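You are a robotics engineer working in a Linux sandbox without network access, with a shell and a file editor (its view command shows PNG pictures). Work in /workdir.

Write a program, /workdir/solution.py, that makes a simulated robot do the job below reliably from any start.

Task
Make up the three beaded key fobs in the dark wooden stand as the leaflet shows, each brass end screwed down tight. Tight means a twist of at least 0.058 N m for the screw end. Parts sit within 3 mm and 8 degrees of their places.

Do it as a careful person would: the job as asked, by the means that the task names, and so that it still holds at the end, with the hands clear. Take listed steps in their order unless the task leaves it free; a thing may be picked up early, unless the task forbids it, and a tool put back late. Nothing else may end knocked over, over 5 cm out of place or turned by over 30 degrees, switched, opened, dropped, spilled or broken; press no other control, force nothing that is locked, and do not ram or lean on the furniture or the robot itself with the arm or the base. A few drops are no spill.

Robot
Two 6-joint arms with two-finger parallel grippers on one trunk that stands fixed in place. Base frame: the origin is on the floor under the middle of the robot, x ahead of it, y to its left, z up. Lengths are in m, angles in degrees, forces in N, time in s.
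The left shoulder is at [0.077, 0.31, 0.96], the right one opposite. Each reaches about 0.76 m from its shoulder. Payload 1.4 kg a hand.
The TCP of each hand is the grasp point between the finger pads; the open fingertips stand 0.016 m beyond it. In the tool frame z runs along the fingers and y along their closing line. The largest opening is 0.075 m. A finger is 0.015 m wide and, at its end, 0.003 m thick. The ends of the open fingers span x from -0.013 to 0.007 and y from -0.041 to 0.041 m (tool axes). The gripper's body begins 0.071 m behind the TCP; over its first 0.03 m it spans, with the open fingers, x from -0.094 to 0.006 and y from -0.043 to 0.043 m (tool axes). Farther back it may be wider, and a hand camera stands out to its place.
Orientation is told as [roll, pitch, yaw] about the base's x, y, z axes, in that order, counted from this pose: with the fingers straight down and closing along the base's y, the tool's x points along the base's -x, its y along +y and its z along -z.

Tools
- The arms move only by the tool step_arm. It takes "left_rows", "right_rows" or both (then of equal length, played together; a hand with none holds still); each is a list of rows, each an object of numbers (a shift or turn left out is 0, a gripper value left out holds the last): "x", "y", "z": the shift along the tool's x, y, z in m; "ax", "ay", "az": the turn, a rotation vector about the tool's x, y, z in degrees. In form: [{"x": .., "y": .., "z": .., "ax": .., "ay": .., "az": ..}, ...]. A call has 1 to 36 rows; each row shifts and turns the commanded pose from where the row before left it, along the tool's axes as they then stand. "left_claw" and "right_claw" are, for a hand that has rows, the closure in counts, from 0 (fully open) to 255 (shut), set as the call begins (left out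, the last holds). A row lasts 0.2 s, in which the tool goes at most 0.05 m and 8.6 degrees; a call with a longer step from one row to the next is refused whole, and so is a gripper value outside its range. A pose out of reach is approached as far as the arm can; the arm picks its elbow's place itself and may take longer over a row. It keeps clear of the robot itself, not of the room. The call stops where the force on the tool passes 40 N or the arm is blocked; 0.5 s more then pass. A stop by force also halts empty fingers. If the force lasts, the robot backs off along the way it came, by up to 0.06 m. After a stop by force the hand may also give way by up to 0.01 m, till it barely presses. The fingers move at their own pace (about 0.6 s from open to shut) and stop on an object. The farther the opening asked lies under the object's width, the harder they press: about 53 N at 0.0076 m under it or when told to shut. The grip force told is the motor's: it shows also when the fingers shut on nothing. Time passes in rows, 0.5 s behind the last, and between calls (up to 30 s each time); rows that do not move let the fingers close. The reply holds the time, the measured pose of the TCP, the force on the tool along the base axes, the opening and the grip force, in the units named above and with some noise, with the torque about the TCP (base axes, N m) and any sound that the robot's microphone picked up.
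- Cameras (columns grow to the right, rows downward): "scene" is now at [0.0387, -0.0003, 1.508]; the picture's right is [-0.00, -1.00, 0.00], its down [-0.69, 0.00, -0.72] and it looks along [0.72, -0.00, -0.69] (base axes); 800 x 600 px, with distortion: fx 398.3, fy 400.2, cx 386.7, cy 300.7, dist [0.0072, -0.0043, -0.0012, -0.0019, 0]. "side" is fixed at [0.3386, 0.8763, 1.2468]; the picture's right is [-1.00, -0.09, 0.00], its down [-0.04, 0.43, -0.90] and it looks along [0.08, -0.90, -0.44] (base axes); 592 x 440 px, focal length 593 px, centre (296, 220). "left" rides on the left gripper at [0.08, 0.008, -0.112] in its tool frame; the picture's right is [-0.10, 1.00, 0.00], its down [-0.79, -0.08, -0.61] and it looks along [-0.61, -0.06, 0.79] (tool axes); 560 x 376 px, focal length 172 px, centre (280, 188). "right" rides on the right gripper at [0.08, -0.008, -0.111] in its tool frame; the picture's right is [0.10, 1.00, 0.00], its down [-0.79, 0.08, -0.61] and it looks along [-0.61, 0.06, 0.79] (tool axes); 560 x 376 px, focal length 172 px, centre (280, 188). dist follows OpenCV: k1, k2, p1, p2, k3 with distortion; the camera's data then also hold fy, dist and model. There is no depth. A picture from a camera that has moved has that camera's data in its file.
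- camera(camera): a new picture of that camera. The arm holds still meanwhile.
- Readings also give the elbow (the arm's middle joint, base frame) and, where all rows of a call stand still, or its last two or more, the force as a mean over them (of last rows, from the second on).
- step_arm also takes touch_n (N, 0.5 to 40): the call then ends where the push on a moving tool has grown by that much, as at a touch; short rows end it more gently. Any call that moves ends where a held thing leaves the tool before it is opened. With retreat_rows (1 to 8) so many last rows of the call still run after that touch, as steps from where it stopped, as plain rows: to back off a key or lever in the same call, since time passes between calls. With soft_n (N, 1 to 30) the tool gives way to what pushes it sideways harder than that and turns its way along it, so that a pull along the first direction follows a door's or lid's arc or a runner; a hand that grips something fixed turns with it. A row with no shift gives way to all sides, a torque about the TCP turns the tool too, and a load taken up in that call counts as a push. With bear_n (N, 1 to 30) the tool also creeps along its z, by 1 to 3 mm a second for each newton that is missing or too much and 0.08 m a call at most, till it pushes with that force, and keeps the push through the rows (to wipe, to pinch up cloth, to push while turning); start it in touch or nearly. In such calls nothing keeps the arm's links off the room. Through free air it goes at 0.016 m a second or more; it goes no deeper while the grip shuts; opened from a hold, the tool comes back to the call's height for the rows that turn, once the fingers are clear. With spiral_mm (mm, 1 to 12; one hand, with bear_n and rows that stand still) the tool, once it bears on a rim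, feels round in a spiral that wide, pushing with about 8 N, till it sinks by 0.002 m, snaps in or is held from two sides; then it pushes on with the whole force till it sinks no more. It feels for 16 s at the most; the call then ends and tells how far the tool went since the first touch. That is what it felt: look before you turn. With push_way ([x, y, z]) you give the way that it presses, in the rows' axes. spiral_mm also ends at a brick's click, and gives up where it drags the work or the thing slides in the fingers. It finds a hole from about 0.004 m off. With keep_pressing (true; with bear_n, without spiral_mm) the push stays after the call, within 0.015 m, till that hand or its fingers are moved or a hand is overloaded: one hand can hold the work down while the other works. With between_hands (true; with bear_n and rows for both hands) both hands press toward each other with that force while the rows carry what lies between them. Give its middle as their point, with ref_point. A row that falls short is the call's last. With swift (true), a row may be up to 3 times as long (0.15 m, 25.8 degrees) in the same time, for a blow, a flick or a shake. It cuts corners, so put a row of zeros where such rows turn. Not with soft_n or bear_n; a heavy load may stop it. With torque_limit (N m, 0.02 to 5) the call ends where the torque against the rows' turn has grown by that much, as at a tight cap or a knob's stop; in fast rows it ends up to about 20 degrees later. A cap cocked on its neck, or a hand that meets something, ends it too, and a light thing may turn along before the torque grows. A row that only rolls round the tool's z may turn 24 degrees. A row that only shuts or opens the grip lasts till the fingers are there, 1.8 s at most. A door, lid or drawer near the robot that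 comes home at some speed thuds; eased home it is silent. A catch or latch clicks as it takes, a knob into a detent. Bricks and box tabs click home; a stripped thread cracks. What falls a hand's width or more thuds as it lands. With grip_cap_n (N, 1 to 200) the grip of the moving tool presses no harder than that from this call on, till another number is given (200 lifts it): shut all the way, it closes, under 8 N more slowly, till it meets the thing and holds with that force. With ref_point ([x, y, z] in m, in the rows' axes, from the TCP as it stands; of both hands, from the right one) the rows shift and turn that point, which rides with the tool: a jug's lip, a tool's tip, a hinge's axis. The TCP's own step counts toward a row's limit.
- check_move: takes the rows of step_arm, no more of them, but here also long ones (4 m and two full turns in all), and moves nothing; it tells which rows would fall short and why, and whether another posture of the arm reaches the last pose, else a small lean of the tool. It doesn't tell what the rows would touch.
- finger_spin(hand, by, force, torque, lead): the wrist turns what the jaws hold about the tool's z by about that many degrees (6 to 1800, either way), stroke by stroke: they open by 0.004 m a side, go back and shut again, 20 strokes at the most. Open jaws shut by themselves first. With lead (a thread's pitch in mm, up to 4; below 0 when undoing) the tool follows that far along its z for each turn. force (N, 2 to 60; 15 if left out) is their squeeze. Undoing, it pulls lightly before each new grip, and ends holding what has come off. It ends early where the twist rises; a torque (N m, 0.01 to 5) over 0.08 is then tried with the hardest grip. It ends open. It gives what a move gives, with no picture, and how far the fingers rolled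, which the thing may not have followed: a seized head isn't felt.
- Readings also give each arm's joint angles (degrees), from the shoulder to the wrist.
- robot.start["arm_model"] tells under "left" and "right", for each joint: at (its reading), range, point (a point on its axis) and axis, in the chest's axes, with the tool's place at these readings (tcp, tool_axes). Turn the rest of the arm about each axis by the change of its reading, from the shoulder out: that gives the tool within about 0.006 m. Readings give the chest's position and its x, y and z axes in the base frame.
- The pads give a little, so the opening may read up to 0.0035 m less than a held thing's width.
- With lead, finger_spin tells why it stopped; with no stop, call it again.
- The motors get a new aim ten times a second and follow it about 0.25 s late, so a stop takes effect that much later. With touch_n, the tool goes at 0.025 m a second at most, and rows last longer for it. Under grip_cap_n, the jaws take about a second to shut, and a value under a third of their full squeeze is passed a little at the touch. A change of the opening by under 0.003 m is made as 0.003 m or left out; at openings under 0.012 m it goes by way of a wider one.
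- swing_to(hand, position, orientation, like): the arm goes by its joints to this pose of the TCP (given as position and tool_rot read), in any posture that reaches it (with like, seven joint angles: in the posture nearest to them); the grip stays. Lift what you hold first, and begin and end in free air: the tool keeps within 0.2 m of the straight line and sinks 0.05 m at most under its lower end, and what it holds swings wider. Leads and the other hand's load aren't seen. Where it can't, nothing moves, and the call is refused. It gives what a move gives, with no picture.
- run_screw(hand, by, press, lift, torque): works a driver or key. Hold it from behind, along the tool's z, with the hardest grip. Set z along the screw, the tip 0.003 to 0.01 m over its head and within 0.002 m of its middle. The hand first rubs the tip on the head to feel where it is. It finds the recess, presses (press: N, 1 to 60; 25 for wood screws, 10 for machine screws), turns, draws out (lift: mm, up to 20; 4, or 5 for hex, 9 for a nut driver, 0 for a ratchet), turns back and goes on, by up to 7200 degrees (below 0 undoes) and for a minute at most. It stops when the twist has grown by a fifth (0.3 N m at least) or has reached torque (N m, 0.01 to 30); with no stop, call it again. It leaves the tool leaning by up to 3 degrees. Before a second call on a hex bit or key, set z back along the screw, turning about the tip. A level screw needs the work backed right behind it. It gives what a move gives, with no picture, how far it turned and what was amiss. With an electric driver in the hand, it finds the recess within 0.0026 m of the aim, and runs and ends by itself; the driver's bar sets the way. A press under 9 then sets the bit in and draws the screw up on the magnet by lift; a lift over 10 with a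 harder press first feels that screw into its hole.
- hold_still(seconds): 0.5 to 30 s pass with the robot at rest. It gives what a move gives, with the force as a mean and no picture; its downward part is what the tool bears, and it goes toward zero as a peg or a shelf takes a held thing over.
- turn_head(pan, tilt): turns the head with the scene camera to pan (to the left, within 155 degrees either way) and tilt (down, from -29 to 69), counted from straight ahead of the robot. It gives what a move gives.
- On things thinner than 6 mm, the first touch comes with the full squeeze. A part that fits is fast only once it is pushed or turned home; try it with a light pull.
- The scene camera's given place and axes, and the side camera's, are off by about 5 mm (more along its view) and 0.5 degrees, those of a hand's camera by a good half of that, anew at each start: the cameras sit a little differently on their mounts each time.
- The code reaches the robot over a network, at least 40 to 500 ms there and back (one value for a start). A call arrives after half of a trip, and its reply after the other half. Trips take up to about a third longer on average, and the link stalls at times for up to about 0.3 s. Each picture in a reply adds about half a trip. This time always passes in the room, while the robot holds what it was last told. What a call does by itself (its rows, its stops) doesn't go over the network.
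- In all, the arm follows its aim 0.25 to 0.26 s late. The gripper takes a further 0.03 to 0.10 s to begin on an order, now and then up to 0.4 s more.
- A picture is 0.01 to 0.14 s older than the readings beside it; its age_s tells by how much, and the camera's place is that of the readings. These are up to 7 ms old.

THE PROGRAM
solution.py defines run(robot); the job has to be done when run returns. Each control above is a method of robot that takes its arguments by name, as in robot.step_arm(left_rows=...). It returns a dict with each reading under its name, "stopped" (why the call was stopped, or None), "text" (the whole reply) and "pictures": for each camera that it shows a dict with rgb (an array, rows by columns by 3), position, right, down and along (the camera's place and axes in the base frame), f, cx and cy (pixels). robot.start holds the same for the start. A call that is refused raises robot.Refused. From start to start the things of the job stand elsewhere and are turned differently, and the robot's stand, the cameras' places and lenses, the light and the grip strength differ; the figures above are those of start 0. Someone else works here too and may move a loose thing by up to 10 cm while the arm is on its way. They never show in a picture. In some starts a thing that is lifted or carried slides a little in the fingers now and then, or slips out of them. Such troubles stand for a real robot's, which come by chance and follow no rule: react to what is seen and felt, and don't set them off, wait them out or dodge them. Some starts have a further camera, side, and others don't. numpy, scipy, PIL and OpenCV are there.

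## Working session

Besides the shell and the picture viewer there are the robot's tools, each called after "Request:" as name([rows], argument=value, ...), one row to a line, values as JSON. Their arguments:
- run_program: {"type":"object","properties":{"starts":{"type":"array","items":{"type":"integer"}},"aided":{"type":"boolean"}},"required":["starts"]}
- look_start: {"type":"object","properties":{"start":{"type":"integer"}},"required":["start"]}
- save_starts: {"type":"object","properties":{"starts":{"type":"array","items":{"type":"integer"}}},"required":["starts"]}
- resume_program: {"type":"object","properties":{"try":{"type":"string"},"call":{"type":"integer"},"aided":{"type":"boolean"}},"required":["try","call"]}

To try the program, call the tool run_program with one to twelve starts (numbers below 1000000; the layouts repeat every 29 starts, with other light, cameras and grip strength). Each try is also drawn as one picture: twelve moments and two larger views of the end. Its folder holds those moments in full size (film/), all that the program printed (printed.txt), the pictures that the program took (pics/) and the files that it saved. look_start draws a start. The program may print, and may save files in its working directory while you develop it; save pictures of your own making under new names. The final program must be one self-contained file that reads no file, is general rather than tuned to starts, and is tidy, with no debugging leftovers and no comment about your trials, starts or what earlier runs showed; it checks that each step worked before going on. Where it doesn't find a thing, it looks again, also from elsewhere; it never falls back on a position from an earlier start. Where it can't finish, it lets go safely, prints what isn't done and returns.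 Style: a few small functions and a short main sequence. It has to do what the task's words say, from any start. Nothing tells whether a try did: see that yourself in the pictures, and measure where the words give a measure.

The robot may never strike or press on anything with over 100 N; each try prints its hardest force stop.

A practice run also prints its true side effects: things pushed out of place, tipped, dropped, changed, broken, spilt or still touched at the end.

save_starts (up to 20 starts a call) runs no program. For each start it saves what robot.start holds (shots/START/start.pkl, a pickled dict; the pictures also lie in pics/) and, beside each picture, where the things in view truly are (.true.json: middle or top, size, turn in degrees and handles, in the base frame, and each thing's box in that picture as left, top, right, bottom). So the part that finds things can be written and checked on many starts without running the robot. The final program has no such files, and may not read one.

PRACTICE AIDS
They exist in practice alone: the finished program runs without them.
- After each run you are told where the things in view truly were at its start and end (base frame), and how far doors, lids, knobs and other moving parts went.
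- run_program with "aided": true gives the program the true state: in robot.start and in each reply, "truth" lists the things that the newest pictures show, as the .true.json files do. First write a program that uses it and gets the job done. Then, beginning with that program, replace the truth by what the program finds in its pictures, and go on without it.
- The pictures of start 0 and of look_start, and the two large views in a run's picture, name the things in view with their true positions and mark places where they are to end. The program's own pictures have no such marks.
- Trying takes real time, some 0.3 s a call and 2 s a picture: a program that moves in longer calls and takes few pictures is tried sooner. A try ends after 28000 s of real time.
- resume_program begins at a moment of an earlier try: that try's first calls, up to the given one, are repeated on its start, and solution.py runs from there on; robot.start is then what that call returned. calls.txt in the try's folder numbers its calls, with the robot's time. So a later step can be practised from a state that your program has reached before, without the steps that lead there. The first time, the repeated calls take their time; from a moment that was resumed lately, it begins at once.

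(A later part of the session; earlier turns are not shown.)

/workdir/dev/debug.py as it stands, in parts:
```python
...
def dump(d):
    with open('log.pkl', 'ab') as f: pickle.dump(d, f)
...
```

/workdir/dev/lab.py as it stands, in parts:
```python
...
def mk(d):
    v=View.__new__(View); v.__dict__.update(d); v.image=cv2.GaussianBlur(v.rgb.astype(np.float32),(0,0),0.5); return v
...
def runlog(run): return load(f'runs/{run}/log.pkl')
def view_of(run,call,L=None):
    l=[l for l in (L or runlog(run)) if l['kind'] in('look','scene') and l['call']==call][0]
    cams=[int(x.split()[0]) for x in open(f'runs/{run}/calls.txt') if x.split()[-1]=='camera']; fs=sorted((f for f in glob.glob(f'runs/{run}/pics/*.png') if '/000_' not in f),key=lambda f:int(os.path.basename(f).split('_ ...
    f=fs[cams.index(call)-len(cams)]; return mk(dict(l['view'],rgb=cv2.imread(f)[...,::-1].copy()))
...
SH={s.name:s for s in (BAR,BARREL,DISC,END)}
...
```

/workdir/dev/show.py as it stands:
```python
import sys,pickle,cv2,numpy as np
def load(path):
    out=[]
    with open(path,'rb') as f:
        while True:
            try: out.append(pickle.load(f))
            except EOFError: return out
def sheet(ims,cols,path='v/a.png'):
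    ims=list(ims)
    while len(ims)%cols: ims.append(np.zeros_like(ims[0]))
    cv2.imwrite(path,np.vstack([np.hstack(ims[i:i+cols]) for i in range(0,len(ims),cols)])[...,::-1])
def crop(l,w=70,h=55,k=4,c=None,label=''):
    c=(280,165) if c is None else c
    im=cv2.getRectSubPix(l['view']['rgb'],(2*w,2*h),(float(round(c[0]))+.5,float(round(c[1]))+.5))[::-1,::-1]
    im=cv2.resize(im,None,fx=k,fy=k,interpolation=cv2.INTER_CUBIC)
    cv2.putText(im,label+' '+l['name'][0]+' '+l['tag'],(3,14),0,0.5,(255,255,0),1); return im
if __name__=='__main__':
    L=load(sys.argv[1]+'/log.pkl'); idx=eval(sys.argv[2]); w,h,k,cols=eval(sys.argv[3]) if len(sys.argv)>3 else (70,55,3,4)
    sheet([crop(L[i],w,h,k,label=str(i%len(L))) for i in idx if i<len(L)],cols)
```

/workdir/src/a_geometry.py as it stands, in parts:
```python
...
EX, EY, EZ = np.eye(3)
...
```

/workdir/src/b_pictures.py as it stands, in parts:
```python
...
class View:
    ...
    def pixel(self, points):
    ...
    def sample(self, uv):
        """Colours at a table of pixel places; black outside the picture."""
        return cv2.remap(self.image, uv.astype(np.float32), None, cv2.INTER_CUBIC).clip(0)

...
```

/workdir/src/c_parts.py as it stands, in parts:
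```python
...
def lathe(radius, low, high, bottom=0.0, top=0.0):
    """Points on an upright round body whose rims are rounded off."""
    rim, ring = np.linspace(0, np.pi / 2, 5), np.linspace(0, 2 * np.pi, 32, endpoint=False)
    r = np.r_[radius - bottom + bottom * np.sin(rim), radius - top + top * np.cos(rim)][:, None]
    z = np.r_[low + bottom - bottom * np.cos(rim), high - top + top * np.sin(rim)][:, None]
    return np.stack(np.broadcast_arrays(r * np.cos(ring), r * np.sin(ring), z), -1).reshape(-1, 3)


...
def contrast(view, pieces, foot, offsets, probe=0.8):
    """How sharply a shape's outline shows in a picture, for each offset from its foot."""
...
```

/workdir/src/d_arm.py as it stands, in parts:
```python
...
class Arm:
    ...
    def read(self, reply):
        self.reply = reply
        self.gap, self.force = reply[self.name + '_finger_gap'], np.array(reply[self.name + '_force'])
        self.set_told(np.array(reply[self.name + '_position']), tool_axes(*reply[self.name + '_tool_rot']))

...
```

View /workdir/v/a.png

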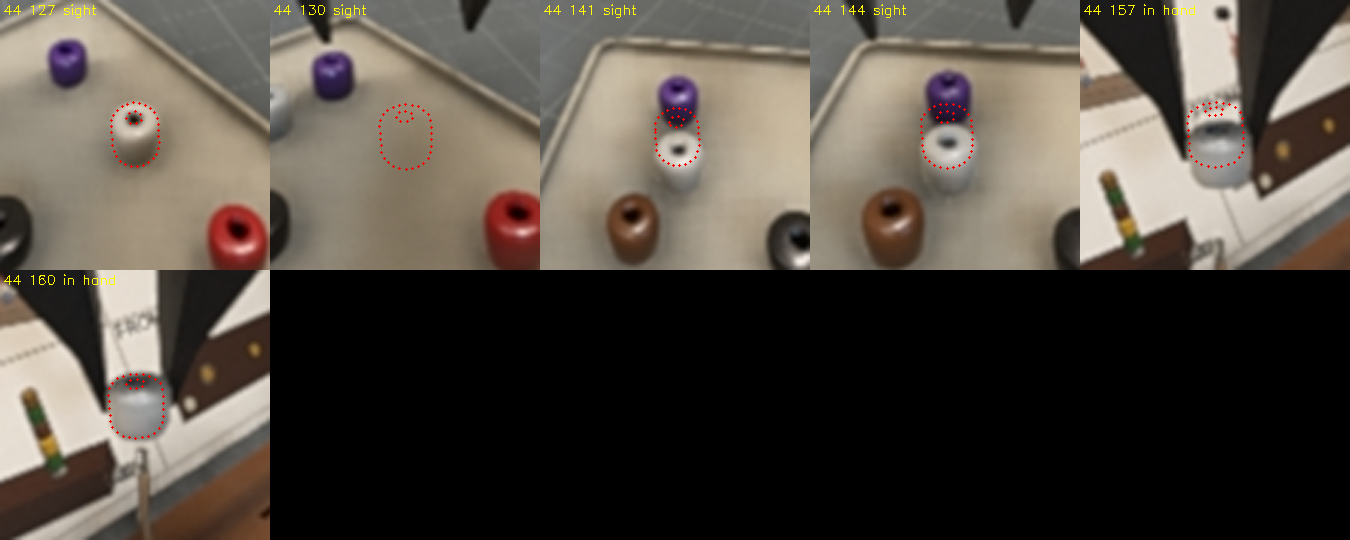

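```bash
cd /workdir && export OMP_NUM_THREADS=1 && cat > /tmp/p7.py <<'E'
exec(open('dev/lab.py').read())
import re
out=[]
for d in sorted(glob.glob('runs/02[2349]_*')):
    run=d[5:]; L=runlog(run); txt=open(d+'/notes.txt').read()
    R=[r for r in L if r['kind']=='report' and r['what']=='sight' and r['shape'] in('barrel','disc')]
    off=[l['offset'] for l in L if l['kind']=='store'][-1]
    for a,b in zip(R,R[1:]):
        if b['call']-a['call']>6 or b['score']<0.38: continue
        m=re.search(r'sight #%d .*?truth (\w+) \[([^\]]*)\]'%b['call'],txt)
        if not m: continue
        vs=[view_of(run,r['call'],L) for r in (a,b)]
        T=[t for t in vs[1].truth if t['name']!='bead bar']
        t=min(T,key=lambda t:np.linalg.norm(np.array(t['centre'][:2])+off[:2]-b['foot'][:2]))
        if a['shape'] not in t['name']: continue
        if m[1] not in('white','black','yellow') and len(out)%4: continue
        for v in vs: del v.image, v.truth
        out.append(dict(run=run,call=a['call'],shape=a['shape'],colour=m[1],views=[v.__dict__ for v in vs],true=np.r_[t['centre'][:2]+off[:2],b['foot'][2]],guess=a['foot']-a['extra'],got=b['foot']))
pickle.dump(out,open('v/d3.pkl','wb')); print(len(out))
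e=np.array([np.linalg.norm((o['guess']-o['true'])[:2]) for o in out])*1000; print('scene error',np.percentile(e,[50,90,99,100]))
E
python3 /tmp/p7.py && cat > /tmp/p8.py <<'E'
exec(open('dev/lab.py').read())
D=pickle.load(open('v/d3.pkl','rb'))
ticks=np.arange(-15,16)*0.001; offs=np.stack(np.meshgrid(ticks,ticks),-1).reshape(-1,2)@np.array([EX,EY])
def bore(view,shape,foot,offsets):
    c=foot+shape.height*EZ
    sh=(view.pixel(c+offsets)-view.pixel(c))[:,None]
    ring=lambda r: np.log(view.sample(view.pixel(c+lathe(r,0,0)[:32:4])+sh).mean(2)+25)
    return (np.percentile(ring(0.0048),25,axis=1)-ring(0.0008).mean(1)).clip(0,0.8)
import collections
res=collections.defaultdict(list)
for o in D:
    v=mk(o['views'][0]); sh=SH[o['shape']]
    A=contrast(v,sh.pieces[:1],o['guess'],offs,1.2); B=contrast(v,sh.pieces[1:],o['guess'],offs,1.2); C=contrast(v,sh.pieces,o['guess'],offs,1.2); K=bore(v,sh,o['guess'],offs)
    d=np.linalg.norm((o['guess']+offs-o['true'])[:,:2],axis=1); r=np.linalg.norm(offs,axis=1)
    for name,S in dict(now=C,half=(A+B)/2,bore=C+0.4*K,prior=C-0.06*(r/0.01)**2,both=C+0.4*K-0.04*(r/0.01)**2).items():
        res[name,o['colour'] if o['colour'] in('white','black','yellow') else 'other'].append((S[d<0.003].max()-S[d>0.005].max(),o['run'],o['call']))
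for k in sorted(res): 
    m=sorted(res[k]); print(k,len(m),'margins',np.round([x[0] for x in m[:5]],2),'median %.2f'%m[len(m)//2][0],m[0][1:])
E
python3 /tmp/p8.py
```

```text
199
scene error [  2.7973   6.0181  14.1119 157.5694]Traceback (most recent call last):
  File "/tmp/p8.py", line 16, in <module>
    res[name,o['colour'] if o['colour'] in('white','black','yellow') else 'other'].append((S[d<0.003].max()-S[d>0.005].max(),o['run'],o['call']))
                                                                                           ~~~~~~~~~~~~~~^^
    return umr_maximum(a, axis, None, out, keepdims, initial, where)
ValueError: zero-size array to reduction operation maximum which has no identity
```

```bash
cd /workdir && wc -l src/*.py && cat src/a_geometry.py src/b_pictures.py src/c_parts.py
```

```text
  115 src/a_geometry.py
  146 src/b_pictures.py
  141 src/c_parts.py
  256 src/d_arm.py
  173 src/e_bench.py
  366 src/f_steps.py
   55 src/z_main.py
 1252 total
"""Makes up three beaded key fobs: bars into the stand, beads layer by layer, brass ends screwed tight."""
import collections
import copy
import itertools

import cv2
import numpy as np
from scipy import ndimage as ndi
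from scipy.spatial.transform import Rotation

EX, EY, EZ = np.eye(3)

JOINT_RANGE = np.radians([[-148, 173], [-88, 118], [2, 175], [-88, 88], [2, 178], [-118, 118]])
JOINT_PLAY = np.radians([0.11, 0, 0, 0, 0.04, 0.04])
# Spread of an arm's errors: base turn and shift, camera shift and turn, joint offsets, gains and play.
ERROR_SPREAD = np.r_[[0.02] * 3, [0.02] * 3, [0.003] * 3, [0.006] * 3, [0.03] * 6, [0.006] * 6, [0.5] * 6]
FINGERTIP = np.array([0.0073, 0, 0.0116])
GRIP_POINT, PAD = np.array([0.0042, 0, 0.0146]), np.array([0.003, 0, 0.0125])
# Balls (x, y, z, radius; tool axes) round the camera, its bracket, the body and the half-open fingers.
HAND = np.array([[.087, 0, -.121, .022], [.05, 0, -.125, .02], [-.008, .03, -.085, .016], [-.008, -.03, -.085, .016],
                 [0, .021, .008, .004], [0, -.021, .008, .004], [-.002, .025, -.012, .008], [-.002, -.025, -.012, .008]])
OPEN, AJAR, SHUT = 125, 160, 255
BEARING_LAG = 0.011

MAT_Z, TRAY_Z, HOLDER_TOP, STAND_TOP = 0.741, 0.7445, 0.7615, 0.7664
MAT_PITCH = np.array([0.02593, 0.02533])
MAT_HALF = np.array([0.24, 0.40])
SURVEY_STEP = 0.0015
STAND_DOT = np.array([-0.018, 0.1105])
SLOT_Y = (0.075, 0.0, -0.075)
HOLDER_SIZE = np.array([0.058, 0.170])
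BAR_SOCKETS = [(0.009, y) for y in (0.05, 0.0, -0.05)]
TAB, COLLAR = 0.018, 0.004
TRAVEL_Z = 0.875
HEAD_POSES = ((-3, 56), (-3, 56), (-16, 50), (10, 50))


class Trouble(Exception):
    """A step did not work out and may be tried again."""


class Unfinished(Exception):
    """The job cannot go on."""


def check(holds, complaint):
    if not holds:
        raise Trouble(complaint)


# ---------------------------------------------------------------- geometry

def turn(vector):
    return cv2.Rodrigues(np.asarray(vector, float))[0]


def turn_of(matrix):
    return Rotation.from_matrix(matrix).as_rotvec()


def tool_axes(roll, pitch, yaw):
    return Rotation.from_euler('xyz', [roll, pitch, yaw], degrees=True).as_matrix() * [-1, 1, -1]


def aim(heading, tilt):
    """Tool axes with the fingers leaning out by tilt toward heading and closing level."""
    return turn(EZ * np.radians(heading)) @ turn(-EY * np.radians(tilt)) * [-1, 1, -1]


def heading_of(rot):
    return np.degrees(np.arctan2(-rot[0, 1], rot[1, 1]))


def tilt_of(rot):
    return np.degrees(np.arccos(-rot[2, 2]))


def ahead_of(rot):
    return np.cross(rot[:, 1], EZ)


def shoulder(side):
    return np.array([0.06, 0.3 * side, 0.96])


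def forward(side, q):
    """TCP, tool axes, and a point on and the axis of each joint."""
    points = np.array([[0, 0, 0], [.02, 0, 0], [.02, 0, .264], [-.04, 0, .509], [-.04, 0, .583], [-.04, 0, .583]])
    axes = np.array([-side * EZ, EY, EY, EY, -side * EX, EY])
    rot, shift = np.eye(3), shoulder(side)
    for j in range(6):
        step = turn(axes[j] * q[j])
        point, points[j], axes[j] = points[j].copy(), rot @ points[j] + shift, rot @ axes[j]
        shift, rot = shift + rot @ (point - step @ point), rot @ step
    return rot @ [0.004, -side * 0.1663, 0.583] + shift, rot @ np.array([EX, side * EZ, -side * EY]).T, points, axes


def inverse(side, p, rot):
    """Joint angles for a tool pose, or None out of reach."""
    wrist = p - 0.1663 * rot[:, 2] - 0.044 * rot[:, 0] - shoulder(side)
    azimuth = np.arctan2(wrist[1], wrist[0])
    m = turn(-EZ * azimuth) @ rot @ np.array([EX, side * EZ, -side * EY])
    pitch = np.arctan2(-side * m[0, 1], -side * m[2, 1]) % (2 * np.pi)
    x, z = np.hypot(*wrist[:2]) - 0.02 - 0.074 * np.sin(pitch), wrist[2] - 0.074 * np.cos(pitch)
    upper, lower, crank = 0.264, np.hypot(0.06, 0.245), np.arctan2(0.06, 0.245)
    cosine = (x * x + z * z - upper ** 2 - lower ** 2) / (2 * upper * lower)
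    if abs(cosine) > 1:
        return None
    bend = np.arccos(cosine)
    lift = np.arctan2(x, z) - np.arctan2(lower * np.sin(bend), upper + lower * np.cos(bend))
    q = np.array([-side * azimuth, lift, bend + crank, pitch - lift - bend - crank,
                  np.arccos(np.clip(m[1, 1], -1, 1)), np.arctan2(-side * m[1, 0], side * m[1, 2])])
    return q if np.all((q > JOINT_RANGE[:, 0]) & (q < JOINT_RANGE[:, 1])) else None


# ---------------------------------------------------------------- pictures

class View:
    """A picture with its camera's pose."""

    def __init__(self, picture):
        self.rgb, self.at = picture['rgb'], np.array(picture['position'])
        u, _, v = np.linalg.svd(np.array([picture['right'], picture['down'], picture['along']]).T)
        self.rot = u @ v
        self.focal = np.array([picture['f'], picture.get('fy', picture['f'])])
        self.centre = np.array([picture['cx'], picture['cy']]) - 0.5
        self.lens = np.array(picture.get('dist', np.zeros(5)))
        self.image = cv2.GaussianBlur(self.rgb.astype(np.float32), (0, 0), 0.5)

    def pixel(self, points):
        d = (np.asarray(points) - self.at) @ self.rot
        x, y = np.moveaxis(d[..., :2] / np.maximum(d[..., 2:], 1e-4), -1, 0)
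        if self.lens.any():
            k1, k2, p1, p2, k3 = self.lens
            r = np.minimum(x * x + y * y, 2.0)
            gain = 1 + k1 * r + k2 * r * r + k3 * r ** 3
            x, y = x * gain + 2 * p1 * x * y + p2 * (r + 2 * x * x), y * gain + p1 * (r + 2 * y * y) + 2 * p2 * x * y
        return np.stack([x, y], -1) * self.focal + self.centre

    def rays(self, uv):
        xy = (np.asarray(uv) - self.centre) / self.focal
        return np.concatenate([xy, np.ones_like(xy[..., :1])], -1)

    def sample(self, uv):
        """Colours at a table of pixel places; black outside the picture."""
        return cv2.remap(self.image, uv.astype(np.float32), None, cv2.INTER_CUBIC).clip(0)

    def from_above(self, z, centre, half, step):
        """The picture's logarithm laid onto a level plane, and the place of each of its pixels."""
        ticks = [c + np.arange(-round(h / step), round(h / step) + 1) * step for c, h in zip(centre, half)]
        points = np.stack(np.broadcast_arrays(ticks[0][:, None], ticks[1], z), -1)
        return np.log(self.sample(self.pixel(points)) + 8), points


def mat_lines(view):
    """Rays to points on the mat's grid lines, the coordinate that each line fixes, and weights."""
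    grey, soft = cv2.GaussianBlur(view.image.mean(2), (0, 0), 0.5), cv2.GaussianBlur(view.image, (0, 0), 2.0)
    level, log = soft.mean(2) + 8, np.log(soft + 8)
    edge = np.abs(cv2.Sobel(log, -1, 1, 0)).max(2) + np.abs(cv2.Sobel(log, -1, 0, 1)).max(2)
    v, u = np.mgrid[:grey.shape[0], :grey.shape[1]].astype(np.float32)
    rays = view.rays(np.stack([u, v], -1)).astype(np.float32)
    near = -rays @ view.rot[2] > (view.at[2] - MAT_Z) / 0.45 * np.linalg.norm(rays, axis=2)
    plain, warm = near & (ndi.maximum_filter(edge, 3) < 0.28) & (level > 35), log[..., 0] - log[..., 2]
    plain[:3] = plain[-3:] = plain[:, :3] = plain[:, -3:] = False
    plain &= warm < np.percentile(np.r_[warm[plain], 0], 10) + 0.14
    fine = (grey - cv2.GaussianBlur(grey, (0, 0), 2.0)) / level * plain
    found = []
    for axis in (0, 1):
        along = (view.rot[1 - axis, :2] - rays[..., :2] * view.rot[1 - axis, 2]).astype(np.float32)
        tx, ty = cv2.split(along / (np.linalg.norm(along, axis=2, keepdims=True) + 1e-9))
        ridge = sum(cv2.remap(fine, u + k * tx, v + k * ty, cv2.INTER_LINEAR) for k in np.linspace(-9, 9, 13).tolist()) / 13
        low, high = (cv2.remap(ridge, u - k * ty, v + k * tx, cv2.INTER_CUBIC) for k in (-1, 1))
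        floor = max(0.003, -np.percentile(np.r_[ridge[plain], 0], 10))
        top = plain & (ridge > floor) & (ridge > low) & (ridge > high)
        shift = 0.5 * (high - low)[top] / (2 * ridge - low - high)[top]
        found.append(np.c_[view.rays(np.c_[u[top] - shift * ty[top], v[top] + shift * tx[top]]),
                           np.full(top.sum(), axis), np.minimum(ridge[top] / floor - 0.7, 2.0) / 2])
    found = np.vstack(found)
    return found[:, :3], found[:, 3].astype(int), found[:, 4]


def line_direction(rays, weights, axis):
    """The way that one family of grid lines runs, searched round the base axis."""
    rays = rays / np.linalg.norm(rays, axis=1)[:, None]

    def sharpness(tip):
        angle = np.arctan2(rays[:, axis] - tip[0] * rays[:, 1 - axis], tip[1] * rays[:, 1 - axis] - rays[:, 2])
        return (np.diff(np.convolve(np.bincount(((angle + 3.2) * bins).astype(int), weights, 3), [1, 2, 1])) ** 2).sum()

    best = np.zeros(2)
    for step, count, bins in ((0.75, 12, 215), (0.2, 4, 345)):
        steps = np.radians(np.arange(-count, count + 1) * step)
        best = max(best + np.stack(np.meshgrid(steps, steps), -1).reshape(-1, 2), key=sharpness)
    way = np.ones(3)
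    way[axis], way[2] = best
    return way / np.linalg.norm(way)


def seek_mat(view, origin):
    """A copy of a view whose pose is degrees and centimetres off, set onto the nearest fit of the grid."""
    view = copy.copy(view)
    rays, axis, weights = mat_lines(view)
    along_y, along_x = (line_direction(rays[axis == a] @ view.rot.T, weights[axis == a], a) for a in (0, 1))
    u, _, v = np.linalg.svd(np.array([along_x, along_y, np.cross(along_x, along_y)]))
    view.rot = u @ v @ view.rot
    rays, axis, weights = mat_lines(view)
    rays = rays @ view.rot.T
    heights = view.at[2] - MAT_Z + np.arange(-0.025, 0.025, 0.0004)
    waves = np.array([np.exp(2j * np.pi / MAT_PITCH[a] * np.outer(heights, rays[axis == a, a] / -rays[axis == a, 2]))
                      @ weights[axis == a] for a in (0, 1)])
    best = np.abs(waves).sum(0).argmax()
    xy = origin - np.angle(waves[:, best]) / (2 * np.pi) * MAT_PITCH
    view.at = np.r_[xy + np.round((view.at[:2] - xy) / MAT_PITCH) * MAT_PITCH, MAT_Z + heights[best]]
    return view


def fit_mat(view, origin):
    """A copy of a view with its pose fitted to the grid, that pose's covariance and the share of points that fit."""
    view = copy.copy(view)
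    rays, axis, weights = mat_lines(view)
    across, rows, moved = np.eye(3)[axis], np.arange(len(axis)), np.zeros(6)
    prior = np.diag(np.r_[[0.02] * 3, [0.004] * 3] ** -2) * 5
    for width in (3, 3, 2, 2, 1.5, 1.2, 1, 1):
        way, height = rays @ view.rot.T, view.at[2] - MAT_Z
        hit = view.at[axis] - way[rows, axis] * height / np.minimum(way[:, 2], -1e-3)
        line = origin[axis] + np.round((hit - origin[axis]) / MAT_PITCH[axis]) * MAT_PITCH[axis]
        normal = across * height + np.outer(line - view.at[axis], EZ)
        scale = view.focal[0] / (np.linalg.norm((normal @ view.rot)[:, :2], axis=1) + 1e-9)
        miss = (normal * way).sum(1) * scale
        slope = np.c_[np.cross(way, normal), -across[:, :2] * way[:, 2:], way[rows, axis]] * scale[:, None]
        usable = weights * (-0.025 * way[:, 2] * scale > 6)
        trust = usable / (1 + (miss / width) ** 2) ** 2
        info = slope.T @ (slope * trust[:, None]) + prior
        step = -np.linalg.solve(info, slope.T @ (trust * miss) + prior @ moved)
        view.rot, view.at, moved = turn(step[:3]) @ view.rot, view.at + step[3:], moved + step
    view.spread, view.share = 5 * np.linalg.inv(info), trust.sum() / (usable.sum() + 60)
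    return view


def find_stand(views, centre, half):
    """The middle of the dark stand, by its wood and its white dot; None if it does not show."""
    logs, places = zip(*(view.from_above(STAND_TOP, centre, np.add(half, (0.04, 0.13)), 0.001) for view in views))
    log, points = np.median(logs, 0), places[0]
    red = log[..., 0] - log[..., 1]
    wood, white = cv2.blur(np.clip((red - 0.15) / 0.15, 0, 1), (250, 64)), log.mean(2) - red
    dot = cv2.GaussianBlur(white, (0, 0), 3) - cv2.GaussianBlur(white, (0, 0), 8)
    score = (wood ** 2 * np.roll(dot, -np.round(STAND_DOT * 1000).astype(int), (0, 1)))[40:-40, 130:-130]
    return points[40:-40, 130:-130, :2].reshape(-1, 2)[score.argmax()] if score.max() > 0.3 else None


def find_fingertips(views, near):
    """The pixels of the fingers' ends, which stay dark while the background changes."""
    grey, tips = np.percentile([view.image.mean(2) for view in views], 80, axis=0).astype(np.float32), []
    for uv in near:
        patch = cv2.resize(cv2.getRectSubPix(grey, (31, 31), uv.tolist()), None, fx=8, fy=8, interpolation=cv2.INTER_CUBIC)
        labels, _ = ndi.label(patch < np.percentile(patch, [3, 60]).mean())
        rows, columns = np.nonzero(labels == np.bincount(labels[-1], minlength=2)[1:].argmax() + 1)
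        tips.append(uv + (np.array([columns[rows < rows.min() + 16].mean(), rows.min()]) + 0.5) / 8 - 15.5)
    return np.array(tips)


# ---------------------------------------------------------------- parts

def lathe(radius, low, high, bottom=0.0, top=0.0):
    """Points on an upright round body whose rims are rounded off."""
    rim, ring = np.linspace(0, np.pi / 2, 5), np.linspace(0, 2 * np.pi, 32, endpoint=False)
    r = np.r_[radius - bottom + bottom * np.sin(rim), radius - top + top * np.cos(rim)][:, None]
    z = np.r_[low + bottom - bottom * np.cos(rim), high - top + top * np.sin(rim)][:, None]
    return np.stack(np.broadcast_arrays(r * np.cos(ring), r * np.sin(ring), z), -1).reshape(-1, 3)


def slot_outline(yaw):
    return [np.array([[x, y, 0] for x in (-0.0017, 0.0017) for y in (-0.0075, 0.0075)]) @ turn(EZ * np.radians(yaw)).T]


# A shape: its convex pieces, its height, the gap that the fingers read on it, and how high the fingertips take it.
Shape = collections.namedtuple('Shape', 'name pieces height gap hold')
BARREL = Shape('barrel', [lathe(.0081, 0, .0155, .0032, .0032), lathe(.0027, .0152, .0152)], .015, .0156, .0035)
DISC = Shape('disc', [lathe(.0102, 0, .0105, .003, .003), lathe(.0027, .0102, .0102)], .010, .0196, .0025)
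END = Shape('end', [lathe(.0078, 0, .0155, .0018, .0053)], .0155, .0152, .005)
BAR = Shape('bar', [lathe(.0063, .018, .0215, 0, .001), lathe(.0018, .026, .090)], .090, .003, .055)
BAR_HEAD = [np.vstack([BAR.pieces[0], lathe(.007, 0, .018, .006) * [0.2, 1, 1]]), lathe(.0018, .026, .046)]

# Logarithms of red and of blue over green, and of brightness, all against the mat.
COLOURS = [('black', (0.09, -0.08, -0.4)), ('white', (0.06, -0.06, 0.5)), ('red', (0.8, -0.13, -0.35)),
           ('orange', (0.8, -0.42, -0.3)), ('brown', (0.36, -0.34, -0.4)), ('yellow', (0.22, -0.92, 0.0)),
           ('yellow', (0.1, -0.65, 0.25)), ('green', (-0.22, -0.52, -0.45)), ('blue', (-0.19, 0.48, -0.45)),
           ('purple', (0.33, 0.42, -0.3))]
Blob = collections.namedtuple('Blob', 'foot colour ground strength')


def outline(view, points):
    """Pixels about evenly spread round a convex piece, and the outward normals there."""
    uv = view.pixel(points)
    hull = uv[cv2.convexHull(uv.astype(np.float32), returnPoints=False)[:, 0]]
    hull = np.r_[hull, hull[:1]]
    along = np.r_[0, np.cumsum(np.linalg.norm(np.diff(hull, axis=0), axis=1))]
    stops = np.linspace(0, along[-1], int(np.clip(along[-1], 8, 60)), endpoint=False)
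    edge = np.c_[np.interp(stops, along, hull[:, 0]), np.interp(stops, along, hull[:, 1])]
    way = np.roll(edge, -1, 0) - np.roll(edge, 1, 0)
    return edge, way[:, ::-1] * [1, -1] / (np.linalg.norm(way, axis=1)[:, None] + 1e-9)


def contrast(view, pieces, foot, offsets, probe=0.8):
    """How sharply a shape's outline shows in a picture, for each offset from its foot."""
    scores = []
    for piece in pieces:
        middle, (edge, normal) = foot + piece.mean(0), outline(view, foot + piece)
        uv = edge + (view.pixel(middle + offsets) - view.pixel(middle))[:, None]
        outer, inner = (view.sample(uv + way * probe * normal) + 25 for way in (1, -1))
        scores.append(np.sqrt(np.linalg.norm(np.log(outer / inner), axis=2).clip(0, 0.8)))
    return np.hstack(scores).mean(1)


def shows(view, pieces, foot):
    return contrast(view, pieces, foot, np.zeros((1, 3)))[0]


def locate(views, pieces, guess, reach, axes=(EX, EY)):
    """The foot near a guess, along two axes, at which the outline fits the pictures best, and how well."""
    foot = np.array(guess, float)
    for half, step, probe in ((reach, 0.001, 1.2), (0.002, 0.0004, 0.8), (0.0004, 0.0001, 0.8)):
        ticks = np.arange(-round(half / step), round(half / step) + 1) * step
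        offsets = np.stack(np.meshgrid(ticks, ticks), -1).reshape(-1, 2) @ np.array(axes)
        scores = np.mean([contrast(view, pieces, foot, offsets, probe) for view in views], 0)
        foot += offsets[scores.argmax()]
    return foot, scores.max()


def tint(log):
    return np.stack([log[..., 0] - log[..., 1], log[..., 2] - log[..., 1], log.mean(-1)], -1)


def mat_tint(view, stand):
    """The tint of the mat, which is the bluest large thing in view."""
    tints = tint(view.from_above(MAT_Z, stand, MAT_HALF, 0.005)[0]).reshape(-1, 3)
    tints = tints[tints[:, 2] > 3.9]
    warm = tints[:, 0] - tints[:, 1]
    return np.median(tints[warm <= np.percentile(warm, 40)], 0)


def colour_miss(colour, name):
    return min(np.linalg.norm((colour - value) / (0.1, 0.13, 0.35)) for other, value in COLOURS if other == name)


def colour_name(colour):
    return min((name for name, _ in COLOURS), key=lambda name: colour_miss(colour, name))


def part_colour(view, shape, foot, stand):
    """The hue of a standing part's side and the brightness of its top, which is in the hand's shade."""
    side, top = (np.median(tint(np.log(view.sample(view.pixel(foot + lathe(radius, z, z)[:32])[None])[0] + 8)), 0)
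                 for radius, z in ((0.004, 0.3 * shape.height), (0.0052, shape.height)))
    return np.r_[side[:2], top[2] + 0.5] - mat_tint(view, stand)


def stack_rise(before, after, foot):
    """By how much the beads on a bar have risen from one picture to another."""
    def stripes(view, rise):
        toward = (view.at - foot) * [1, 1, 0] / np.linalg.norm((view.at - foot)[:2])
        line = foot + 0.008 * toward + np.outer(np.arange(0.008, 0.056, 0.0005) + rise, EZ)
        band = line[:, None] + np.outer([-0.003, 0, 0.003], np.cross(toward, EZ))
        return tint(np.log(view.sample(view.pixel(band)) + 8)).mean(1) * (1, 1, 0.4)

    return min(np.arange(-0.004, 0.016, 0.0005), key=lambda rise: np.abs(stripes(after, rise) - stripes(before, 0)).mean())


def ring_mean(image, inner, outer):
    x, y = np.mgrid[-14:15, -14:15] * SURVEY_STEP
    kernel = (np.abs(np.hypot(x / 1.15, y) - (inner + outer) / 2) <= (outer - inner) / 2).astype(np.float32)
    return cv2.filter2D(image, -1, kernel / kernel.sum())


def find_blobs(view, stand, z):
    """Bead-sized spots that stand out from an even ground."""
    log, points = view.from_above(z, stand - (0.03, 0), (0.21, MAT_HALF[1]), SURVEY_STEP)
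    tints = (tint(log) - mat_tint(view, stand)).astype(np.float32)
    ground, square = ring_mean(tints, 0.013, 0.017), (tints ** 2).sum(2)
    level = (ground ** 2).sum(2)
    rough = np.sqrt((ring_mean(square, 0.013, 0.017) - level).clip(0))
    apart = np.sqrt((ring_mean(square, 0, 0.009) - 2 * (ring_mean(tints, 0, 0.009) * ground).sum(2) + level).clip(0))
    strength, colour = cv2.GaussianBlur(apart / (rough + 0.04), (0, 0), 1), ring_mean(tints, 0.0025, 0.0065)
    peaks = (strength == ndi.maximum_filter(strength, 13)) & (strength > 1.5)
    points[..., 2] = np.where(ground[..., 2] + 2 * (ground[..., 0] - ground[..., 1]) > 0.4, TRAY_Z, MAT_Z + 0.0005)
    return [Blob(*values) for values in zip(points[peaks], colour[peaks], ground[peaks], strength[peaks])]


def find_holder(view, stand):
    """The middle and the yaw of the light wooden holder, or None."""
    log, points = view.from_above(HOLDER_TOP, stand, MAT_HALF, SURVEY_STEP)
    tints, found = tint(log) - mat_tint(view, stand), [(0.012, None)]
    small, large = (cv2.getStructuringElement(cv2.MORPH_ELLIPSE, (size, size)) for size in (11, 19))
    for warmth in (0.24, 0.29, 0.34):
        wood = ((tints[..., 0] - tints[..., 1] > warmth) & (tints[..., 2] > 0.05)).astype(np.uint8)
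        wood = cv2.morphologyEx(wood, cv2.MORPH_CLOSE, small, borderType=cv2.BORDER_CONSTANT, borderValue=0)
        labels, count = ndi.label(cv2.morphologyEx(wood, cv2.MORPH_OPEN, large, borderValue=0))
        for label in range(1, count + 1):
            middle, size, angle = cv2.minAreaRect(points[labels == label][:, :2].astype(np.float32) * 1000)
            if (labels == label).sum() * (SURVEY_STEP * 1000) ** 2 > 0.85 * np.prod(size):
                yaw = (angle + 90 * (size[0] > size[1]) + 90) % 180 - 90
                found.append((np.abs(np.sort(size) / 1000 - HOLDER_SIZE).max(), (np.array(middle) / 1000, yaw)))
    return min(found, key=lambda item: item[0])[1]
```

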